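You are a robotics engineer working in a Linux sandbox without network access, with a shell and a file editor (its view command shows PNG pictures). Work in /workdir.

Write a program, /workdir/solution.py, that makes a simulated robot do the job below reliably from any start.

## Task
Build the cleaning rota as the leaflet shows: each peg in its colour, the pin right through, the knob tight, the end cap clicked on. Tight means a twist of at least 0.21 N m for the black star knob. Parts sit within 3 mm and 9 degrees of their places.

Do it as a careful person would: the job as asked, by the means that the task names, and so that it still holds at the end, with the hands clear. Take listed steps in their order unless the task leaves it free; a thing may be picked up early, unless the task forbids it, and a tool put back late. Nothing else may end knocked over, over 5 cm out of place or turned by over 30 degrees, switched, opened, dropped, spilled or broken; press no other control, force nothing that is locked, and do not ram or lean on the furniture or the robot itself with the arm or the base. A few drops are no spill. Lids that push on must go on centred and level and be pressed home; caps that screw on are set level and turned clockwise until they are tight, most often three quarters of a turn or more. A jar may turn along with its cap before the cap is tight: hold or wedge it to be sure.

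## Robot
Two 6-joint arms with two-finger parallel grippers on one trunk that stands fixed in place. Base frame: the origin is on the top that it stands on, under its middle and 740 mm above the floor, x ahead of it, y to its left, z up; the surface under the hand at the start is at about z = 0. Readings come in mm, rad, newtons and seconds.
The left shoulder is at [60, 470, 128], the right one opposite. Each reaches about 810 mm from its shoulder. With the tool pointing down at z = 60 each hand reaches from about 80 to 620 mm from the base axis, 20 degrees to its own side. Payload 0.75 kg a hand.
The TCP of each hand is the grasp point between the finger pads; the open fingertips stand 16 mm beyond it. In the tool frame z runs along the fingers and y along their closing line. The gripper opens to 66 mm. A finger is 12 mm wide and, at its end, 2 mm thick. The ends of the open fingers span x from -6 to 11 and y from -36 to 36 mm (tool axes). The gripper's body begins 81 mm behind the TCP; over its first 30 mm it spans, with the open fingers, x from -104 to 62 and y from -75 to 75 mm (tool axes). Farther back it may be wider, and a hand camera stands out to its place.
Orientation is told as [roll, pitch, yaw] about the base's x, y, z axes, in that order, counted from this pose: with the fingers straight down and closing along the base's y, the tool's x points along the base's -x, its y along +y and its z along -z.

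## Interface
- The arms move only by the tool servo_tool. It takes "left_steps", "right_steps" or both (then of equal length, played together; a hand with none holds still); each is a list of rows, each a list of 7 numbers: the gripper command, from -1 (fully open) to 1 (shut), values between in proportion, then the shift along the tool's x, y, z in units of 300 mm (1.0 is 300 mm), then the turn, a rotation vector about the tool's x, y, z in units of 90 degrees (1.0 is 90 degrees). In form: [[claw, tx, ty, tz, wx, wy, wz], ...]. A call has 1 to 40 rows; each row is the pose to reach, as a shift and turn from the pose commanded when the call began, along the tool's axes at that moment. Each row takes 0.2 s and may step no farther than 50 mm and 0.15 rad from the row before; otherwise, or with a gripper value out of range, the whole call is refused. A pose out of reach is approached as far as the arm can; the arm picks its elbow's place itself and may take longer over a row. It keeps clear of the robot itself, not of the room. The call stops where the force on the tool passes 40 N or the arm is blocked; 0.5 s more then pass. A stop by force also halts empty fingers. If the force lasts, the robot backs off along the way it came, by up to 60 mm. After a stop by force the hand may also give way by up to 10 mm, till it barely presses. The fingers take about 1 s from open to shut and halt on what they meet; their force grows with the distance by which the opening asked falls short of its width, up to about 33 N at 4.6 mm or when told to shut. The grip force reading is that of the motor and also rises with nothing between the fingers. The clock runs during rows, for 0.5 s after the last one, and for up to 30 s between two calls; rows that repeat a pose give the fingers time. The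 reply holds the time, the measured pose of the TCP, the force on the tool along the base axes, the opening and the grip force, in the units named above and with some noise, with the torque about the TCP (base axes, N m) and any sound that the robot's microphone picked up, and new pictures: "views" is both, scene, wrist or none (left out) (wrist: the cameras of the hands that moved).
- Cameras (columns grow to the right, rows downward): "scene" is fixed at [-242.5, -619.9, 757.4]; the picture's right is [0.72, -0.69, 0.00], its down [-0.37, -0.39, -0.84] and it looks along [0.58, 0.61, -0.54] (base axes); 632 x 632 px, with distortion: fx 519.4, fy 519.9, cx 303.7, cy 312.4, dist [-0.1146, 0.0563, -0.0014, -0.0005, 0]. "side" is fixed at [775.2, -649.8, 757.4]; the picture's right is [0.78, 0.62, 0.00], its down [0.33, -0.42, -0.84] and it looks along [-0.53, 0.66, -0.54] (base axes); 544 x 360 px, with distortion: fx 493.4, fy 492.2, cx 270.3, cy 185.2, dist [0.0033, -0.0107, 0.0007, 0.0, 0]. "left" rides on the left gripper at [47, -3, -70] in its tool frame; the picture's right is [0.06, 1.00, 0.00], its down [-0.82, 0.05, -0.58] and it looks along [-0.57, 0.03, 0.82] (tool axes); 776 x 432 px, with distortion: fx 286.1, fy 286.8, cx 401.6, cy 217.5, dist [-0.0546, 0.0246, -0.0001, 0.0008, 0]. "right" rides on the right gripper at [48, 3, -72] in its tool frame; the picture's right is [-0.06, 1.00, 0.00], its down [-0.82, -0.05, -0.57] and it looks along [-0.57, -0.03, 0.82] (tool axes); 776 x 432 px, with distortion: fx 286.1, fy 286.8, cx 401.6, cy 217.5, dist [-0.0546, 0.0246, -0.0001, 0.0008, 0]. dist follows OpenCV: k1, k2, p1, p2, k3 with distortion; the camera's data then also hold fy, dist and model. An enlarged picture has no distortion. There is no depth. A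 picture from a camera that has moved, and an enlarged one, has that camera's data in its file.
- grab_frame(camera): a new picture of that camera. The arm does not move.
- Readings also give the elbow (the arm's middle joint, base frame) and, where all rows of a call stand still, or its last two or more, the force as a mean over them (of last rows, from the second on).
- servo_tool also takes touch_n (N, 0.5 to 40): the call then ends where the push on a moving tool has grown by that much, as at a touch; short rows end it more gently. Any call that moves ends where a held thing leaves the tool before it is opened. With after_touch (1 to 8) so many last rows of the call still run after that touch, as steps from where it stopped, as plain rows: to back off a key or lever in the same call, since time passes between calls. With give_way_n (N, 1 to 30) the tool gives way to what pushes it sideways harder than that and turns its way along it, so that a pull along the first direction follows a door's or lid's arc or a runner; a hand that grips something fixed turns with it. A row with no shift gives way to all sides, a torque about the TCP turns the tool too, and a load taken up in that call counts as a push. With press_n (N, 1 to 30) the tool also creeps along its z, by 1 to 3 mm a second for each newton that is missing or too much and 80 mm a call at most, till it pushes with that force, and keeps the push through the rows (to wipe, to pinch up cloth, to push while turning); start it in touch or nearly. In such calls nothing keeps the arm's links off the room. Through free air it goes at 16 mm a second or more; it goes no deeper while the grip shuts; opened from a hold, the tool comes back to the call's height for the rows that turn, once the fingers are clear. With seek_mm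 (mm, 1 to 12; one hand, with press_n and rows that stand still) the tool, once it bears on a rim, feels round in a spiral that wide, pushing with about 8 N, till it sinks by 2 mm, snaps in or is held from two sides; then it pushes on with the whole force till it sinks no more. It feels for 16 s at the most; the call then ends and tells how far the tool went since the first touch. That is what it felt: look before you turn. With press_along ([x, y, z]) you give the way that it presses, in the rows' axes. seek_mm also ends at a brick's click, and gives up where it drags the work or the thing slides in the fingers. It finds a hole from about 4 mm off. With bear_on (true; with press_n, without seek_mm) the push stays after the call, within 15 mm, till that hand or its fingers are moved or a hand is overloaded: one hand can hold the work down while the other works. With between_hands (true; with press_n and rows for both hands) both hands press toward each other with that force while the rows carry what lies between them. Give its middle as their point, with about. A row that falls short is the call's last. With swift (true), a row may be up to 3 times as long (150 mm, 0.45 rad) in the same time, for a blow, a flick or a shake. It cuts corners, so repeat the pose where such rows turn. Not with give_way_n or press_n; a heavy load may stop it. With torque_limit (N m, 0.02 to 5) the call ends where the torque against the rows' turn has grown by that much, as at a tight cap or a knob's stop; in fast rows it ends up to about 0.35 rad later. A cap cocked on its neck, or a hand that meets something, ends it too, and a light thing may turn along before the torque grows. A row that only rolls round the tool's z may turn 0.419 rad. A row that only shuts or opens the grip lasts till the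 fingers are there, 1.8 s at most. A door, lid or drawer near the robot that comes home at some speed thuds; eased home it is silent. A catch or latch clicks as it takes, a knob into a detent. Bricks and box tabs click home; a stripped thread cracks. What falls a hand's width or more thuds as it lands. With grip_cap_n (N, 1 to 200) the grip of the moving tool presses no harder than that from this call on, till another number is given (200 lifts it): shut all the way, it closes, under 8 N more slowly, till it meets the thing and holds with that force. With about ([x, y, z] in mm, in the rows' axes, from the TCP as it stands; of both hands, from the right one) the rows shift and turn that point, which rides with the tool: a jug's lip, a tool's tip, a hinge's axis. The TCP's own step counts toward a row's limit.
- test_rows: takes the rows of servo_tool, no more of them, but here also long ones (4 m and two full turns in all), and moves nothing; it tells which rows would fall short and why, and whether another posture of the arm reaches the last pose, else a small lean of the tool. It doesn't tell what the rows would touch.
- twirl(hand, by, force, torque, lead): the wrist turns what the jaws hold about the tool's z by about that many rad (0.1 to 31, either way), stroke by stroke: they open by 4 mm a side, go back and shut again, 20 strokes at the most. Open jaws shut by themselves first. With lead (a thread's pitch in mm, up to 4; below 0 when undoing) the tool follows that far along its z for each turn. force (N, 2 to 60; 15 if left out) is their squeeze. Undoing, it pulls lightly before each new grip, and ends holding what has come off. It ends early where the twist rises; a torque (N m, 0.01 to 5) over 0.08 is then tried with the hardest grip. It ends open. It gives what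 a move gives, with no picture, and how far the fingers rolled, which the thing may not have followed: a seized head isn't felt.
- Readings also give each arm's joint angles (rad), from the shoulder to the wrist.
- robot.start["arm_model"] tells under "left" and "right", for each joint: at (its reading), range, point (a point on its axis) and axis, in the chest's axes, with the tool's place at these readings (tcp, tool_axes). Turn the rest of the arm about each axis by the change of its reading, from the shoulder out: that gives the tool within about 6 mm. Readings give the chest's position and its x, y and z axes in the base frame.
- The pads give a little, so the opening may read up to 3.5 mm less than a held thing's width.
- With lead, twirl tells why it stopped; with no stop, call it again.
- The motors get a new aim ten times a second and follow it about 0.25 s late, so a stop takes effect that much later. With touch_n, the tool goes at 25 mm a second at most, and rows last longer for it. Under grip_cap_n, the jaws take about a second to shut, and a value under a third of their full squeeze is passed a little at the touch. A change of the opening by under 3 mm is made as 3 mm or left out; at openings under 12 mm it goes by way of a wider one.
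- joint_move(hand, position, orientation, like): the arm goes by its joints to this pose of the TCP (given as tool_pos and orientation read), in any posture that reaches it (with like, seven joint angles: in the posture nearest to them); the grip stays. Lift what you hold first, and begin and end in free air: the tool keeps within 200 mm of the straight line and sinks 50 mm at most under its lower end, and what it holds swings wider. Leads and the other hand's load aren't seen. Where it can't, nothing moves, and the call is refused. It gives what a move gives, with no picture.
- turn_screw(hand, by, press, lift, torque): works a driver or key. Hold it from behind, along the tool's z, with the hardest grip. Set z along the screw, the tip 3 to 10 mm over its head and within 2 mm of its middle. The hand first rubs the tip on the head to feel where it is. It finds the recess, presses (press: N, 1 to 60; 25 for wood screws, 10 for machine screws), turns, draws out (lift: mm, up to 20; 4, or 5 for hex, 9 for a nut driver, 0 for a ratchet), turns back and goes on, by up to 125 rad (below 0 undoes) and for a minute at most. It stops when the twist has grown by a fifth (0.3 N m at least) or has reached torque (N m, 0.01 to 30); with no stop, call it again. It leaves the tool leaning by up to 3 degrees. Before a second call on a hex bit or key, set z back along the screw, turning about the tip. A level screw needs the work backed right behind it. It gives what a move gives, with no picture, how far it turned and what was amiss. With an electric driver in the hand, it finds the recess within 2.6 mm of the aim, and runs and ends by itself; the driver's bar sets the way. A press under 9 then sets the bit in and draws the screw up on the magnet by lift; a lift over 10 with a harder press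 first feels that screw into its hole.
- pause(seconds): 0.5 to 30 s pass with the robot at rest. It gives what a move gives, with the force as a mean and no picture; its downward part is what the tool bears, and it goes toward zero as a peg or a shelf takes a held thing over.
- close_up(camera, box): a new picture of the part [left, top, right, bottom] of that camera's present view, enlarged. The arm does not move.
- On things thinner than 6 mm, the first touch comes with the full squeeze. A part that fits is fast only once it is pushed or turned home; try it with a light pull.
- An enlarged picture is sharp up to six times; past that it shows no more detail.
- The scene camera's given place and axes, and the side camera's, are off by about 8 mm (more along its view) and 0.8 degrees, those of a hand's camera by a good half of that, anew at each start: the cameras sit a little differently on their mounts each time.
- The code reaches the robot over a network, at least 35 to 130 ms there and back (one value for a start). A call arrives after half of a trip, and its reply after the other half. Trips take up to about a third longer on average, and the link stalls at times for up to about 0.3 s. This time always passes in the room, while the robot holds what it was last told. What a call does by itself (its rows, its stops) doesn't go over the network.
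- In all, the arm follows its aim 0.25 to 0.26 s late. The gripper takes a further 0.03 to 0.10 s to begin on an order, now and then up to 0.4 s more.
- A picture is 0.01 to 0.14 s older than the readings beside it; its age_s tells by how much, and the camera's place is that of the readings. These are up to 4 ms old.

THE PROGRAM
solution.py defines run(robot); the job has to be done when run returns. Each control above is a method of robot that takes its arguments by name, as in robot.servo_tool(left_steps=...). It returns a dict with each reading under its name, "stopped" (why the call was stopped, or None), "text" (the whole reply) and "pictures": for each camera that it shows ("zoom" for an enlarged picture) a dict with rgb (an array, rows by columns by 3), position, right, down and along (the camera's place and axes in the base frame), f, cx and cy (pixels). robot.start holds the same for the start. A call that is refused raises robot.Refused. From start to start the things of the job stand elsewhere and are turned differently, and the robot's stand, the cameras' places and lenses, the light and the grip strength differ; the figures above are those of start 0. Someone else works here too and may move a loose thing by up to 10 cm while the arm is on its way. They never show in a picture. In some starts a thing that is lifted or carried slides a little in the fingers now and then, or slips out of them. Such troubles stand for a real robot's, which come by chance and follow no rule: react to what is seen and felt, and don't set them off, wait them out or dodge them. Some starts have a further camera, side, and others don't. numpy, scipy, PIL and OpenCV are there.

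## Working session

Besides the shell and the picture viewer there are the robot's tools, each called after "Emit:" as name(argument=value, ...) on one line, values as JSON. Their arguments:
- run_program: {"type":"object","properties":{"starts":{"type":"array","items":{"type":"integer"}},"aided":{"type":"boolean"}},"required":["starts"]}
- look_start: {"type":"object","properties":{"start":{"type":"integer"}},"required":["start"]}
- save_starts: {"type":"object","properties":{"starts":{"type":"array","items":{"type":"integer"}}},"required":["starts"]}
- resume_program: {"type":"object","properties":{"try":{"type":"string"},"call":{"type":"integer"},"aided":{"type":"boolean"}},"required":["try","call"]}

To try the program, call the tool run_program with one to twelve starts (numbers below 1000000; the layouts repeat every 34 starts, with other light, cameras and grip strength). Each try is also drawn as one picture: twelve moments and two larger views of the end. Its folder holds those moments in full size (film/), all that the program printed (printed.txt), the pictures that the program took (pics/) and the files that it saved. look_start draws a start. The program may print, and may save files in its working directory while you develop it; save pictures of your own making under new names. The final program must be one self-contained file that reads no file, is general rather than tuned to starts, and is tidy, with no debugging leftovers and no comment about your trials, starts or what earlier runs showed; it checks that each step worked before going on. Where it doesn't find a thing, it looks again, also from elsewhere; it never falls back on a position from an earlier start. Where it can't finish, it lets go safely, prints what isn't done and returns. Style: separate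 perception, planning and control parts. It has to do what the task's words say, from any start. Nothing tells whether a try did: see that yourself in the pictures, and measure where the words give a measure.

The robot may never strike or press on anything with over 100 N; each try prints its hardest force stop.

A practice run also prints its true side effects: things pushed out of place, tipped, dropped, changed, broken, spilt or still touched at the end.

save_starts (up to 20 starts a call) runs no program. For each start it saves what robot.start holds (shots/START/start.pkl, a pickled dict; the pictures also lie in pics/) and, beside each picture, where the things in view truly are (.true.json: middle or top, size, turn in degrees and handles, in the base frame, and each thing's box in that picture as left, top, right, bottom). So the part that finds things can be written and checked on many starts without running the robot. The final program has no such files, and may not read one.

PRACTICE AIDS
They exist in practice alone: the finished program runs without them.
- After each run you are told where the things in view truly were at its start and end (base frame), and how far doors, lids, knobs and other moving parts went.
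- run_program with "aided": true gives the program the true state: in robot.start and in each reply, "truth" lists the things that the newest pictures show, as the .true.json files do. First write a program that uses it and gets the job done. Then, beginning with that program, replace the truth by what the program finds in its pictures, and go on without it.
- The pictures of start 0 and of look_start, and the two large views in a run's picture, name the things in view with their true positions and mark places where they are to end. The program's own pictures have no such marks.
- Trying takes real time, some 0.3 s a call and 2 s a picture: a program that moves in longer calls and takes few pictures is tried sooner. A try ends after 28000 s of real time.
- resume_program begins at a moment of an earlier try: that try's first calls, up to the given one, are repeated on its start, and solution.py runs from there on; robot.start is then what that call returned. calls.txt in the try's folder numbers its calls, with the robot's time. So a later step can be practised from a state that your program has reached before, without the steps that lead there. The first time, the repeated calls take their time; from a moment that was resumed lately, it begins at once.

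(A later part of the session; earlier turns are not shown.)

```bash
cd /workdir; cat src/80_build*
```

```text
# ======================================================================================
# Control: the job
# ======================================================================================

class Builder:
    """Works through the leaflet with one arm at a time."""

    def __init__(self, robot):
        self.arms = [Arm(robot, side) for side in STATIONS]
        self.hands = [arm.hand for arm in self.arms]
        self.scene = Scene(make_parts(), [arm.chain.shoulder for arm in self.arms])
        self.arm, self.held, self.load, self.span = self.arms[0], None, None, 0.0
        self.surveys, self.calibrated = 0, False

    # ---- moving about

    def use(self, hand):
        if hand is not self.arm.hand:
            self.go(PARKED)
            self.arm = self.arms[self.hands.index(hand)]

    def body(self, opening, load=None):
        return Body(self.arm.hand, opening, self.scene.obstacles(), load)

    def go(self, goal):
        """Takes the arm round the obstacles to a posture, or to a pose of its tool."""
        arm = self.arm
        body = self.body(max(arm.opening, arm.asked_opening), self.load)
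        route = body.route(arm.angles, goal if goal.ndim == 1 else arm.hand.solve(goal))
        if route is None:
            raise Setback("there is no free way")
        arm.travel(route)

    def back_off(self):
        """Lifts the hand out of whatever it is at, and off the post if it is near."""
        arm, board = self.arm, self.scene.board.place
        tip = apply(arm.tool, PAD)
        by_post = board is not None and length((tip - board[:3, 3])[:2]) < 90
        rise = (POST_TOP + 35 if by_post else 55) - tip[2]
        if rise > 0:
            arm.slide(rise * UP)

    # ---- looking

    def tour(self, postures):
        """Views from those of the postures that the arm can get to."""
        views, self.arm.asked_opening = [], Arm.WIDE
        for posture in postures:
            with contextlib.suppress(Setback):
                self.go(posture)
                views.append(self.arm.look())
        return views

    def survey(self):
        """Looks over the table with both hands, each time from slightly different places."""
        views, swing = [], (0, 3, -3)[self.surveys % 3]
        self.surveys += 1
        for arm in self.arms[::-1]:
            self.use(arm.hand)
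            views += self.tour(station(arm.chain, bearing + swing, *rest) for bearing, *rest in STATIONS[arm.side])
            arm.hand.table = table_colour([view for view in views if view.hand is arm.hand])
        TRACE("SURVEY", len(views))  # DEV
        if not self.calibrated:
            calibrate(self.hands, views)
            self.scene.find_board(Votes(views))
            calibrate(self.hands, views, self.scene.board.place)
            self.calibrated = True
        votes = Votes(views)
        self.scene.find_board(votes)
        if any(part.built for part in self.scene.parts):
            self.scene.review(near := self.look_round())
            votes.views = views + near
        self.scene.take_stock(votes)
        TRACE("found", *["%s %.2f" % (p.name[:3], p.score if p.place is not None else -1) for p in self.scene.parts if not p.built])  # DEV

    def over_post(self, height, roll):
        """Chooses the arm nearest to the post, and gives its posture that points down on it."""
        spot = apply(self.scene.board.place, height * UP)
        self.use(min(self.hands, key=lambda hand: length(hand.chain.shoulder - spot)))
        return above(self.arm.hand, spot, roll)

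    def look_round(self):
        """Views of the rota from three sides."""
        views = self.tour([self.over_post(170, roll) for roll in (-2.0, 0, 2.0)])
        if not views or not self.scene.track(self.scene.board, views):
            raise Setback("the board is not where it was")
        return views

    def verify(self, part):
        """Makes sure that a part is in its place and no peg is gone: at a glance, or else from three sides."""
        scene, views = self.scene, [self.arm.look()]
        if part.is_peg:
            scene.track(scene.named["disc"], views)
        plain = scene.confirm(part, views) and not any(scene.is_missed(peg, views) for peg in scene.parts if peg.done)
        if not plain and scene.review(self.look_round()):
            raise Setback("it is not in its place, or has jolted others out of theirs")

    def screens(self, view):
        return [Thing(self.load.shape, view.tool @ self.load.place)] if self.load else []

    def sight(self, thing, view, close_up=None):
        """Makes sure of the place of the board or of a built part."""
        if not self.scene.track(thing, [view], screens=self.screens(view), close_up=close_up):
            raise Setback(f"the {thing.name} is not where it was")

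    def check_load(self, view, close_up=None):
        """Measures how the load sits in the fingers. Returns False if it has slid."""
        if not self.grips():
            raise Setback("it has slipped in the fingers")
        return self.load.track(view, close_up)

    # ---- taking and putting down

    def grips(self):
        return -4 < self.arm.opening - self.span < 2

    def take(self, part, transfer):
        arm, grip = self.arm, transfer.grip
        self.span, arm.asked_opening = transfer.width, transfer.opening
        self.go(shifted(part.place @ grip, 45 * UP))
        least = (0.4 if part.shape is PIN else 0.33) * 0.75 ** part.doubts(part.middle)
        if not self.scene.track(part, [arm.look()], least):
            part.refuted += (part.middle,)
            raise Setback("it is not where it was")
        tool = part.place @ grip
        arm.travel(arm.hand.solve(shifted(tool, np.outer([28, 20], UP))))
        for height in (12, 5, 0.3, 0, -0.3, -0.6):
            miss = arm.approach(PAD, apply(tool, PAD) + height * UP)
            if miss[2] < -6:
                raise Setback("something is in the way of the fingers")
            if height - miss[2] < 1.1:
                break
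        arm.set_fingers(0)
        held = inverse(arm.tool) @ part.place
        TRACE("  shut", arm.opening, apply(held, apply(grip, PAD)) - PAD, miss)  # DEV
        if not self.grips():
            arm.set_fingers(transfer.opening)
            raise Setback("the fingers missed it")
        # The pads centre what they take, and square what is flat.
        if part.shape is PLATE:
            held = turned(held, rot_of(np.cross(held[:3, 1], [0, held[1, 1], 0])), PAD)
        held[1, 3] -= apply(held, apply(grip, PAD))[1]
        self.held, self.load, part.place, part.handled = part, Load(part.shape, held), None, True
        arm.slide(35 * UP)
        self.check_load(arm.look())

    def carry(self, places, drop, rise):
        """Brings the load above the handiest of some places, and returns that place."""
        place = handiest(self.held, self.load.place, places, self.body(self.span + FINGER_ROOM), drop, rise)
        if place is None:
            raise Setback("it cannot be set down as it is held")
        self.go(shifted(place, rise * UP) @ inverse(self.load.place))
        return place

    def level(self, place, *heights):
        """Turns the load as it is to be at a place, and comes down through some heights above it."""
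        self.arm.travel(self.arm.hand.solve(shifted(place, np.outer(heights, UP)) @ inverse(self.load.place)))

    def release(self, place, rise=45):
        self.arm.set_fingers(self.arm.opening + FINGER_ROOM + 1.5)
        self.held.place, self.held, self.load = place, None, None
        self.arm.slide(rise * UP, step=20)

    def put_down(self, places):
        part, place = self.held, self.carry(places, 0, 25)
        self.load.track(self.arm.look())
        self.level(place, 22, 16)
        for height in (9, 3, -0.3):
            if self.arm.approach(self.load.place[:3, 3], place[:3, 3] + height * UP)[2] < -10:
                self.scene.clutter.append(Thing(part.shape, place))
                raise Setback("something lies where it was to be put")
        self.release(place)
        if not self.scene.track(part, [self.arm.look()]):
            raise Setback("it did not stay where it was put")

    def free_hand(self):
        """Gets the hand clear, and puts what it still holds on the table."""
        if not self.held and self.arm.asked_opening < self.arm.opening - 3:
            self.arm.set_fingers(self.arm.opening + FINGER_ROOM + 5)
        for way in (self.put_aside, self.put_aside, self.let_go):
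            self.back_off()
            if not self.held or self.arm.opening < 2:
                self.held = self.load = None
                return
            with contextlib.suppress(*TROUBLES):
                way()
        if self.held:
            raise Setback("the hand cannot be freed")

    def put_aside(self):
        places = rests(self.held, self.hands, self.scene.obstacles())
        if not places or handiest(self.held, self.load.place, places, self.body(self.span + FINGER_ROOM), 0, 25) is None:
            places = rests_as_held(self.load, self.hands, self.scene.obstacles())
        self.put_down(places)

    def let_go(self):
        """Lowers the load onto whatever is under it, and leaves it there."""
        depths = np.arange(1.0, 300, 2)
        body = self.body(self.span + FINGER_ROOM, self.load)
        angles = self.arm.hand.solve(shifted(self.arm.tool, np.outer(-depths, UP)))
        free = body.reaches(angles) & (np.minimum(*body.gap(np.nan_to_num(angles))) > 2)
        self.arm.slide(-depths[free.argmin()] * UP)
        self.release(None)

    # ---- fitting

    def line_up(self, closely):
        """Measures the load and what it goes into, from the same view. Returns False if the load has slid."""
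        part, view = self.held, self.arm.look()
        close_up = self.arm.close_up(view, apply(view.tool, self.load.middle)) if closely else None
        if not self.check_load(view, close_up):
            return False
        for name in dict.fromkeys(("board", *part.guides)):
            self.sight(self.scene.named[name], view, close_up if name == "disc" else None)
        return True

    def steer(self, height, aside=0.0):
        """Brings the load's foot to its lane at some height. Returns what is left to go."""
        part, lane = self.held, shifted(self.scene.lane(self.held, self.load.place, height), aside)
        if part.is_peg or part.dive or height > part.entry - 4:
            self.arm.glide(lane @ inverse(self.load.place), self.load.place[:3, 3])
        else:
            self.arm.approach(self.load.place[:3, 3], lane[:3, 3])
        miss = (lane - self.arm.tool @ self.load.place)[:3, 3]
        TRACE("  down", height, "%.2f %.2f %.2f" % tuple(miss), self.arm.push)  # DEV
        return miss

    def load_height(self):
        """How far the load is above its built place."""
        return (self.arm.tool @ self.load.place - self.scene.goal(self.held, self.held.host))[2, 3]

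    def poise(self, part, aside, tolerance):
        """Brings the load to just above where it begins to engage. Returns whether it is centred there."""
        if not self.line_up(closely=False):
            return False
        for height in (12, 9, 6):
            self.steer(part.entry + height)
        if not self.line_up(closely=part.shape is not DISC):
            return False
        early, late = ((3.7, 1.6), (-0.5, -1)) if part.is_peg else ((3.5,), (1.8, 0.9, 0.3))
        for height in early:
            self.steer(part.entry + height, aside)
        return any(length(self.steer(part.entry + height, aside)[:2]) < tolerance for height in late)

    def lower(self, part, aside):
        """Lowers the load along its lane. Returns False if it is held up."""
        def held_up():
            return self.load_height() > height + 2 or self.arm.push > free + 14

        free = self.arm.push
        heights = np.linspace(part.entry - 5.5, part.drop, int((part.entry - 5.5 - part.drop) / 7) + 2)
        for height in (part.entry - 1, part.entry - 3, *heights):
            self.steer(height, aside)
            if held_up() and not part.dive:
                self.arm.slide(-3 * UP)
                TRACE("  more", self.load_height(), self.arm.push)  # DEV
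            if held_up():
                return self.load_height() < part.drop + (9 if part.shape is PIN else 1.5 if part.dive else 3)
        return True

    def lower_peg(self, peg, aside):
        """Lowers a peg in small steps, with an eye on the loose disc, since a jolt
        would throw the other pegs out. Returns False as soon as the peg bears on it."""
        def dip():
            view = self.arm.look()
            return self.scene.dip(peg, view, self.screens(view))

        level = dip()
        for height in np.linspace(peg.entry - 2.3, peg.drop, 8):
            self.steer(height, aside)
            allowed = 0.007 if height > peg.entry - 7 else 0.015
            if self.load_height() > height + 2 or height > peg.drop and dip() > level + allowed:
                return self.load_height() < peg.drop + 3
        return True

    def insert(self, part):
        arm, scene, balks = self.arm, self.scene, 0
        lower, tolerance, pace = (self.lower_peg, 0.5, 0.3) if part.is_peg else (self.lower, 0.6, 1.0)
        spun = self.carry(scene.goal(part), part.drop, part.entry + 16)
        self.load.place = self.load.place @ inverse(spun) @ scene.goal(part)
        search = pace * (SEARCH[:, ::-1] if part.dive else SEARCH)
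        for attempt in range(len(search)):
            aside = arm.tool[:3, :2] @ (PARALLAX + search[balks]) * [1, 1, 0]
            if self.poise(part, aside, tolerance + 0.03 * attempt):
                if lower(part, aside):
                    break
                balks += 1
                TRACE("BALK")  # DEV
            arm.slide((part.entry + 18 - self.load_height()) * UP, self.load.place[:3, 3], 2)
            self.level(scene.lane(part, self.load.place, part.entry), 24, 16)
        else:
            raise Setback("it does not go in")
        self.release(scene.goal(part, part.host), max(45, part.entry - part.drop + 15))
        part.built = True
        self.verify(part)

    def twist(self, angle, limit):
        """Takes a new grip on the knob and turns it clockwise. Returns whether the twist reached the limit."""
        arm, knob = self.arm, self.scene.named["knob"]
        if lobes := (arm.angles[5] + ROLL_REACH + 0.15) // LOBE:
            arm.roll(-lobes * LOBE)
        self.sight(self.scene.board, arm.look())
        for height in (7.5, 5.5, 3.5):
            target = apply(self.scene.goal(knob), height * UP)
            arm.approach(FINGER_END, target)
        arm.set_fingers(0)
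        angle = min(angle, ROLL_REACH - arm.angles[5])
        stopped = arm.opening > 21 and arm.roll(angle, THREAD * angle, torque_limit=limit)
        TRACE("  twist", angle, stopped, arm.angles[5] + ROLL_REACH, "%.2f" % arm.reply[arm.side + "_ft_torque"][2], arm.opening, target - apply(arm.tool, FINGER_END), np.array(arm.reply[arm.side + "_ft_force"]), truth("knob"), truth("board"))  # DEV
        arm.ease()
        arm.set_fingers(knob.width + 16)
        arm.slide(8 * UP, FINGER_END)
        return stopped

    def tighten(self, knob):
        """Runs the knob down its thread, pulls it up hard, and tests that it then bears more than the twist asked."""
        posture = self.over_post(POST_TOP + 35, -ROLL_REACH)
        self.arm.asked_opening = knob.width + 16
        self.go(posture)
        for _ in range(14):
            if self.twist(2 * ROLL_REACH, 0.12):
                self.twist(0.6, TIGHT + 0.11)
                if self.twist(0.5, TIGHT + 0.02):
                    break
        else:
            raise Setback("it does not get tight")
        self.check_down(knob)

    def press(self, part):
        """Presses a part home with the shut fingertips, till it clicks or bears a hard push."""
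        posture = self.over_post(POST_TOP + 45, 0)
        arm = self.arm
        arm.asked_opening = 0
        self.go(posture)
        self.sight(self.scene.board, arm.look())
        for height in (30, 12, 6, 2):
            arm.approach(FINGER_TIP, apply(part.place, part.shape.height * UP) + height * UP)
        for _ in range(24):
            if "snap" in arm.sounds or arm.push > 33:
                break
            arm.slide(-1.5 * UP, FINGER_TIP)
            TRACE("  press", apply(arm.tool, FINGER_TIP) - apply(self.scene.goal(part), part.shape.height * UP), np.array(arm.reply[arm.side + "_ft_force"]))  # DEV
        else:
            raise Setback("the fingertips did not meet it")
        arm.ease()
        self.check_down(part)

    def check_down(self, part):
        self.arm.slide(40 * UP)
        self.arm.set_fingers(part.width + 16)
        part.place = self.scene.goal(part)
        self.verify(part)
        if self.scene.rise(part, part.place) > 2.5:
            raise Setback("it is not right down")

    # ---- the whole job

    def install(self, part):
        for _ in range(7):
            if part.built:
                break
            if part.place is None:
                part.refuted = ()
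                raise Setback("it is not to be seen")
            transfer = plan_transfer(part, self.scene.goal(part), self.hands, self.scene.obstacles(part))
            if transfer is None:
                part.refuted += (part.middle,) * (not part.doubts(part.middle))
                raise Setback("the fingers cannot get at it")
            self.use(transfer.hand)
            TRACE(part.name.upper(), self.arm.side, np.degrees(np.arctan2(transfer.grip[2, 0], -transfer.grip[2, 2])), transfer.cost, "relay" * (transfer.rest is not None), STATE(self))  # DEV
            self.take(part, transfer)
            self.arm.sounds = ""
            if transfer.rest is None:
                self.insert(part)
            else:
                self.put_down(transfer.rest)
        else:
            raise Setback("no grip on it suits its place")
        if part.shape is KNOB:
            self.tighten(part)
        if part.shape is CAP or part.shape is PIN and self.scene.rise(part, part.place) > 2.5:
            self.press(part)
        part.done = True

    def next_part(self):
        """The first part that is not done. The pegs go in so that the disc stays balanced; a troublesome one waits."""
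        todo = [part for part in self.scene.parts if not part.done]
        if todo and todo[0].is_peg:
            weight = LOCK / 2 + sum(part.goal for part in self.scene.parts if part.is_peg and part.done)
            return min((part for part in todo if part.is_peg),
                       key=lambda part: (part.setbacks > 1, length((weight + part.goal)[:2])))
        return todo[0] if todo else None

    def build(self):
        """After every setback, frees the hand and takes stock of the table anew."""
        for _ in range(ROUNDS):
            part = self.scene.board
            try:
                self.free_hand()
                self.survey()
                while part := self.next_part():
                    self.install(part)
                    upcoming = self.next_part()
                    stage_ends = upcoming is None or part.is_peg and not upcoming.is_peg
                    if stage_ends and self.scene.review(self.look_round()):
                        raise Setback("not everything has stayed in its place")
                return
            except TROUBLES as setback:
                print(f"{part.name}: {setback}")
                TRACE("SETBACK", part.name, setback, "" if isinstance(setback, Setback) else "CRASH " + _tb.format_exc())  # DEV
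                part.setbacks += 1
                if part.setbacks > GIVE_UP:
                    return

    def finish(self):
        for step in (self.free_hand, lambda: self.go(PARKED)):
            with contextlib.suppress(*TROUBLES):
                step()
        undone = [part.name for part in self.scene.parts if not part.done]
        print("Not done: " + ", ".join(undone) if undone else "The rota is built.")


def run(robot):
    builder = Builder(robot)
    RESUME(builder)  # DEV
    builder.build()
    builder.finish()
```

```bash
cd /workdir; cat src/50_scene*; 
```

```text
class Scene:
    """What is known of the things on the table."""

    def __init__(self, parts, shoulders):
        self.board, self.parts = Part("board", BOARD, play=(1.5, 1.5, 0.7, 0.1, 0.1, 1), match=0.48), parts
        self.named = {thing.name: thing for thing in [self.board, *parts]}
        self.holders = [Part("rack", RACK), Part("stand", STAND), Part("block", BLOCK)]
        self.trunk = [Thing(Shape([lathed([(48, 0), (48, 70)]), lathed([(32, 0), (32, 900)])]))]
        self.trunk += [Thing(Shape([lathed([(117, 0), (117, 86)], None, at)])) for at in shoulders]
        self.clutter, self.foreign = [], np.zeros(Votes.SIZE[:2], bool)
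        self.forget()

    def forget(self):
        """Drops what was known of everything but the board and what is built on it."""
        self.fixed, self.bare, self.tidy = self.trunk[:], np.zeros(Votes.SIZE[:2]), np.ones(Votes.SIZE[:2])
        for thing in self.holders + self.parts:
            if not thing.built:
                thing.place = None

    def things(self, *left_out):
        return [thing for thing in [self.board, *self.holders, *self.parts, *self.fixed]
                if thing.place is not None and thing not in left_out]

    def obstacles(self, *left_out):
        return self.things(*left_out) + self.clutter

    def goal(self, part, host="board"):
        """The built place of a part, reckoned from the board or from another part."""
        return self.named[host].place @ pose(np.subtract(part.goal, self.named[host].goal))

    def lane(self, part, held, height):
        """The pose that a part, held so in the tool's frame, has to have at some height above its built place."""
        if part.shape is PLATE:
            return self.plate_lane(part, np.sign(held[0, 0]), height)
        if part.shape is PIN:
            return self.pin_lane(part, height)
        if part.is_peg:
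            return self.peg_lane(part, height)
        # A pointer that is let go snug against the post does not droop.
        snug = 1.4 * unit(LOCK) * (part.shape is POINTER and height < 3)
        return self.goal(part, part.host) @ pose(height * UP + snug)

    def pin_lane(self, pin, height):
        """The pin leans with a drooping pointer, which would otherwise clamp it, and on its way
        down it draws the holes of the pointer, the disc and the socket into line."""
        socket, disc, pointer = (inverse(self.board.place) @ self.named[name].place @ pose(LOCK + 4 * UP)
                                 for name in pin.guides)
        bearing = np.interp(height, [8, 14, 23, 30], [heading(hole[:3, 3]) for hole in (socket, disc, disc, pointer)])
        lean, z = np.clip(pointer[2, 1] - 0.12, 0, 0.045), pin.goal[2] + height
        radius = length(pointer[:2, 3]) + lean * (z - pointer[2, 3])
        return self.board.place @ pose(rot(2, bearing) @ [radius, 0, z], rot(0, lean))

    def peg_lane(self, peg, height):
        """Once in its hole, a peg keeps to the inner side, where rubbing does not rock the disc. On its
        way down it turns the disc back if that has crept round within the play of the pin."""
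        disc = self.named["disc"]
        skew = (inverse(self.board.place) @ disc.place)[1, 0]
        back = (skew + 0.005 * np.sign(skew)) * (abs(skew) > 0.022) * np.interp(height, [2, 12], [1, 0])
        inward = -0.35 * unit(peg.goal * [1, 1, 0]) * (height < peg.entry - 2)
        return disc.place @ pose(rot(2, -back) @ (peg.goal - disc.goal) + inward + height * UP)

    def plate_lane(self, plate, end, height):
        """The corner that the camera sees goes in first. It is pushed to the slot's end, so that the other clears."""
        along = np.interp(height, [1, 5, 10, 12], [0.3, 1.3, 1.3, -2.5])
        dive = np.interp(height, [1, 7], [0, plate.dive])
        return self.goal(plate) @ pose([end * along, 0, height], rot(1, end * dive))

    def rise(self, part, place):
        """By how much, at most, a part at this place stands above its built place."""
        off = inverse(self.goal(part, part.host)) @ place
        return (apply(off, part.shape.corners) - part.shape.corners)[:, 2].max()

    def is_home(self, part, place):
        """Whether a part at this place sits in or on what takes it."""
        off = inverse(self.goal(part, part.host)) @ place
        *aside, above = apply(off, part.shape.middle) - part.shape.middle
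        return (np.hypot(*aside) < 3 + 4 * part.captive and above > -4 and off[2, 2] > 0.95
                and self.rise(part, place) < (16 if part.captive else 4.5 if part.shape is CAP else 3)
                and (not part.yaws or abs(off[0, 0]) > 0.95))

    def is_missed(self, part, views):
        """Whether the views show the empty hole of a peg, whose ring alone looks much like the peg."""
        if not part.is_peg:
            return False
        hole = Thing(PEG_HOLE, self.goal(part, "disc"))
        fit = Fit(PEG_HOLE, hole.place, views, [0.5, 0.5, 0, 0, 0, 0],
                  screens=neighbours(hole, self.things(part, self.named["disc"]))).refine()
        if fit.score > 0.5: TRACE("  hole", part.name, fit)  # DEV
        return fit.seen > 0.5 and fit.score > 0.56

    def dip(self, peg, view, screens):
        """The angle by which a view shows the disc rocked over the spacer's rim toward a peg's hole."""
        disc = self.named["disc"]
        hinge = disc.place @ pose(rotation=rot(2, heading(peg.goal))) @ pose([16, 0, 0])
        fit = Fit(DISC, disc.place, [view], [0.6, 0.6, 0.15, 0.5, 1.5, 1], hinge,
                  [*screens, *neighbours(disc, self.things(disc))]).refine()
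        TRACE("  dip", fit, "%.2f" % np.degrees(fit.twist[4] * fit.spread[4]), fit.twist * fit.spread * [1, 1, 1, 57, 57, 57])  # DEV
        return fit.twist[4] * fit.spread[4]

    def move(self, thing, place):
        for part in self.parts:
            if part.built and thing.name in ("board", part.host):
                part.place = place @ inverse(thing.place) @ part.place
        thing.place = place

    def track(self, thing, views, least=None, screens=(), close_up=None):
        """Corrects the place of a thing from new views, unless it is hidden in them.
        Returns False if they show that it is not there."""
        screens = [*screens, *neighbours(thing, self.things(thing))]
        if thing.built or thing is self.board:
            spread, frame, wider = np.array(thing.play), thing.place, 3
        else:
            turn = 3 if thing.yaws or abs(thing.place[2, 2]) < 0.9 else 0
            spread, frame, wider = np.array([2, 2, 0.2, 0, 0, turn]), None, [3, 3, 1, 0, 0, 3]
        near, far = (Fit(thing.shape, thing.place, views, spread * scale, frame, screens).search().refine()
                     for scale in (1, wider))
        fit = far if far.score > near.score + 0.08 and far.seen > 0.5 * near.seen else near
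        TRACE("  track", thing.name, "FAR" * (fit is far), fit, fit.twist * fit.spread * [1, 1, 1, 57, 57, 57])  # DEV
        if fit.seen > 0.05 and fit.score > (least or thing.match):
            self.move(thing, (fit.refine(close_up) if close_up else fit).place)
            if close_up: TRACE("   zoom", fit, fit.twist * fit.spread * [1, 1, 1, 57, 57, 57])  # DEV
            return True
        return fit.seen < 0.1

    def confirm(self, part, views):
        """Whether the views show a part in its built place."""
        return not self.is_missed(part, views) and self.track(part, views) and self.is_home(part, part.place)

    def review(self, views):
        """Follows the built parts, and takes back those that have not stayed in their places. Returns these."""
        astray = [part for part in self.parts
                  if part.built and not self.confirm(part, views) and not (part.captive and part.done)]
        for part in astray:
            part.built = part.done = False
        return astray

    def grounds(self, part, others):
        """Maps of the height of what a part may rest on, each with how likely that is."""
        table, tops = self.bare.copy(), np.full_like(self.bare, np.nan)
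        for thing in others:
            corners = apply(thing.place, thing.shape.solids[0].corners)
            under = Votes.footprint([corners])
            table[under] = np.nan
            if thing.shape in (BOARD, DISC, RACK):
                tops[under] = corners[:, 2].max()
        return [(table, 1.0), (tops, 1.0 if part.handled else 0.7)] if part in self.parts else [(table, 1.0)]

    def seats(self, part, views):
        """The places that holders and the board have for a part."""
        seats = [holder.place @ pose(seat) for holder in self.holders
                 if holder.place is not None and holder.name == part.holder for seat in SEATS[holder.name]]
        if part.handled and self.named[part.host].place is not None and not self.is_missed(part, views):
            seats += [shifted(self.goal(part, part.host), height * UP) for height in ((0, 9) if part.is_peg else (0,))]
        return seats

    def is_decoy(self, part, place):
        """Whether what looks like a part at this place is known to be something else."""
        if part.handled and Votes.read(self.foreign, apply(place, part.shape.middle)):
            return True
        return (part.is_peg and self.named["disc"].place is not None and abs(place[2, 2]) > 0.9
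                and length((place - self.goal(part, "disc"))[:2, 3]) < 20)

    def sightings(self, part, votes, others):
        """Fits of the part at its likeliest places."""
        top, guesses, fits = part.shape.solids[-1], [], []
        likely = np.minimum(self.tidy / 0.85, 1) * 0.6 ** part.doubts(votes.spots(0))
        for (ground, odds), posture in itertools.product(self.grounds(part, others), part.postures):
            vacant = [(merit, place) for merit, place in votes.guesses(part.shape, posture, ground, likely ** 2)
                      if is_vacant(Thing(part.shape, place), others) and not self.is_decoy(part, place)]
            guesses += [(odds * merit * 0.85 ** rank, odds, place) for rank, (merit, place) in enumerate(vacant)]
        guesses.sort(key=lambda guess: -guess[0])
        guesses = [guess[1:] for guess in guesses[:8] if guess[0] > 0.45 * guesses[0][0]]
        guesses += [(1.05 if part.handled else 1.25, place) for place in self.seats(part, votes.views)
                    if not part.is_peg or votes.read(votes.share(top.paint), apply(place, top.corners.mean(0))) > 0.1]
        if part.place is not None:
            guesses.append((1.0, part.place))
        for odds, place in guesses:
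            screens, turn = neighbours(Thing(part.shape, place), others), 250 / part.shape.radius
            fit = Fit(part.shape, place, votes.views, [2.5, 2.5, 0.4, 0, 0, turn], screens=screens).search(200).refine()
            if part.handled:
                askew = Fit(part.shape, fit.place, votes.views, [3, 3, 3, turn, turn, turn], screens=screens)
                fit = askew if askew.search().refine().score > fit.score + 0.06 else fit
            if 0.3 < place[2, 2] < 0.95 and clearance(set(others) - set(self.fixed), apply(place, top.corners)).min() > 6:
                odds /= 2       # it would lean on nothing
            if part.shape is BLOCK:
                odds *= min(Fit(BLOCK_HOLE, fit.place, votes.views, [1, 1, 0, 0, 0, 0]).refine().score / 0.7, 1) ** 2
            fit.score *= odds * votes.read(likely, apply(fit.place, part.shape.middle))
            fits.append(fit)
        return fits

    def find(self, parts, votes, least):
        """Gives each place to the part that matches it best."""
        fits = [(part, fit) for part in parts for fit in self.sightings(part, votes, self.things())]
        self.fits = fits  # DEV
        for part, fit in sorted(fits, key=lambda pair: -pair[1].score):
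            home = part.handled and self.is_home(part, fit.place)
            if part.place is None and fit.score > least and (home or is_vacant(fit, self.things())):
                part.place, part.built = fit.place, home
                part.score = fit.score  # DEV

    def find_board(self, votes):
        fits = [fit for fit in self.sightings(self.board, votes, self.fixed) if fit.score > 0.3]
        if not fits:
            raise Setback("the board is not to be seen")
        # Only the socket tells the quarter turns of the sheet apart, until the disc hides it.
        places = max(fits, key=lambda fit: fit.score).place @ pose(rotation=rot(2, np.arange(4) * np.pi / 2))
        if self.named["disc"].handled:
            merits = places[:, :3, 0] @ self.board.place[:3, 0]
        else:
            merits = [sum(votes.read(votes.share("red"), spot) for spot in apply(place, circle(6, 24, LOCK)))
                      for place in places]
        self.move(self.board, places[np.argmax(merits)])

    def take_stock(self, votes):
        """Finds all that is not built yet, and whatever else stands on the table."""
        rack, stand, block = self.holders
        loose, plate = [part for part in self.parts if not part.built], self.named["plate"]
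        # The title faces the robot at first; its outline alone does not tell its front from its back.
        back = [1, 0, 0] if plate.place is None else plate.place[:3, 1]
        self.forget()
        self.find([rack] + [part for part in loose if part.shape is DISC], votes, 0.3)
        self.map_leaflets(votes)
        stand.shape = STAND_WITH_PLATE
        self.find([stand], votes, 0.25)
        stand.shape = STAND
        self.map_tidiness(votes)
        self.find([block], votes, 0.3)
        self.bare[ndimage.binary_dilation(self.covered(votes, 36), iterations=2)] = np.nan
        self.map_tidiness(votes)
        self.find([part for part in loose if part.shape is not DISC], votes, 0.2)
        self.map_clutter(votes)
        if plate.place is not None and plate.place[:3, 1] @ back < 0:
            plate.place = plate.place @ pose(rotation=rot(2, np.pi))

    def footprints(self, margin):
        covered = Votes.footprint([apply(thing.place, thing.shape.corners) for thing in self.things()])
        return ndimage.binary_dilation(covered, np.ones((3, 3)), int(margin / Votes.CELL[0]))

    def covered(self, votes, width):
        """Where unknown things of at least this width hide the table."""
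        cells = int(width / Votes.CELL[0])
        return ndimage.binary_opening((votes.heights() > 0) & ~self.footprints(6), np.ones((cells, cells)))

    def map_tidiness(self, votes):
        """How much of what lies round each spot is bare table or a known thing."""
        known = 1.0 * ((votes.share("table")[..., 0] > 0.15) | self.footprints(6))
        outer, inner = (size ** 2 * ndimage.uniform_filter(known, size) for size in (27, 15))
        self.tidy = (outer - inner) / (27 ** 2 - 15 ** 2)

    def map_leaflets(self, votes):
        """Whatever covers the table broadly up to its far edge is taken as a sheet leaning away."""
        broad = self.covered(votes, 51)
        spots = votes.spots(0)
        far = spots[:, 0, 0] < 660
        behind = np.cumprod(broad[far][::-1], 0)[::-1]
        patches, count = ndimage.label(behind * ~behind[spots[far, 0, 0] < 430].any(0))
        for patch in range(1, count + 1):
            foot = rim_of(spots[far][patches == patch], 2)
            self.fixed.append(Thing(Shape([Solid(np.vstack([foot, foot + [173, 0, 300]]))])))
        self.bare[Votes.footprint([thing.shape.corners for thing in self.fixed])] = np.nan

    def map_clutter(self, votes):
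        heights, spots = votes.heights(), votes.spots(0)
        patches = ndimage.label(ndimage.binary_opening((heights > 6) & ~self.footprints(6), np.ones((3, 3))))[0]
        strange = np.isin(patches, patches[~self.footprints(21)]) & (patches > 0) & (spots[..., 0] > 0)
        if not any(part.handled for part in self.parts):
            self.foreign = ndimage.binary_dilation(strange, iterations=2)
        tiles = (patches * 1e4 + spots[..., :2] // 120 @ [100, 1])[strange]
        self.clutter = [Thing(Shape([prism(rim_of(spots[strange][tiles == tile], 2),
                                           np.percentile(heights[strange][tiles == tile], 80))]))
                        for tile in np.unique(tiles)]


def rim_of(spots, margin):
    """A coarse convex outline round some spots on the table."""
    grown = (spots[:, None] + oblong(-margin, margin, -margin, margin, 0)).reshape(-1, 3)
    rim = cv2.approxPolyDP(cv2.convexHull(grown[:, :2].astype(np.float32)), 1.5, True)[:, 0]
    return np.c_[rim, np.zeros(len(rim))]


def is_vacant(thing, others):
    """Whether the core of a thing's top piece is clear of the others."""
    corners = apply(thing.place, thing.shape.solids[-1].corners)
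    return clearance(others, (corners + corners.mean(0)) / 2, 5.0).min() > 0


def neighbours(thing, others):
    return [other for other in others
            if length(other.middle - thing.middle) < other.shape.radius + thing.shape.radius + 85]


class Load(Thing):
    """A thing in the fingers, placed in the tool's frame."""

    last_view = None

    def looks_changed(self, view):
        """Whether the edges within its outline lie elsewhere than in the view before."""
        pieces = [apply(view.tool @ self.place, solid.corners) for solid in self.shape.solids]
        within = ndimage.binary_erosion(view.cover(pieces) & view.free, iterations=3)
        before, now = (unit(each.edges[within].ravel()) for each in (self.last_view or view, view))
        return before @ now < 0.74

    def track(self, view, close_up=None):
        """Corrects its place; a plate stays in the plane of the pads. Returns False if it has clearly slid."""
        def fit(spread):
            spread = np.multiply(spread, [1, 0, 1, 0, 1, 0] if self.shape is PLATE else 1)
            return Fit(self.shape, view.tool @ self.place, [view], spread, view.tool @ pose(PAD), lenient=True)

        steady = fit([0.7, 0.3, 0.6, 0.5, 1.2, 0.5]).refine()
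        slid = fit([3, 0.3, 3, 0.5, 8, 4 if self.shape is DISC else 0.5]).search().refine()
        # Edges behind it can feign a slide.
        doubt = 0.1 + (0.005 if self.looks_changed(view) else 0.025) * slid.twist @ slid.twist
        best = slid if slid.score > steady.score + doubt else steady
        TRACE("  held", steady, steady.twist * steady.spread * [1, 1, 1, 57, 57, 57], "SLID" if best is slid else "or", slid, slid.twist * slid.spread * [1, 1, 1, 57, 57, 57])  # DEV
        self.place, self.last_view = inverse(view.tool) @ (best.refine(close_up) if close_up else best).place, view
        return best is steady
```

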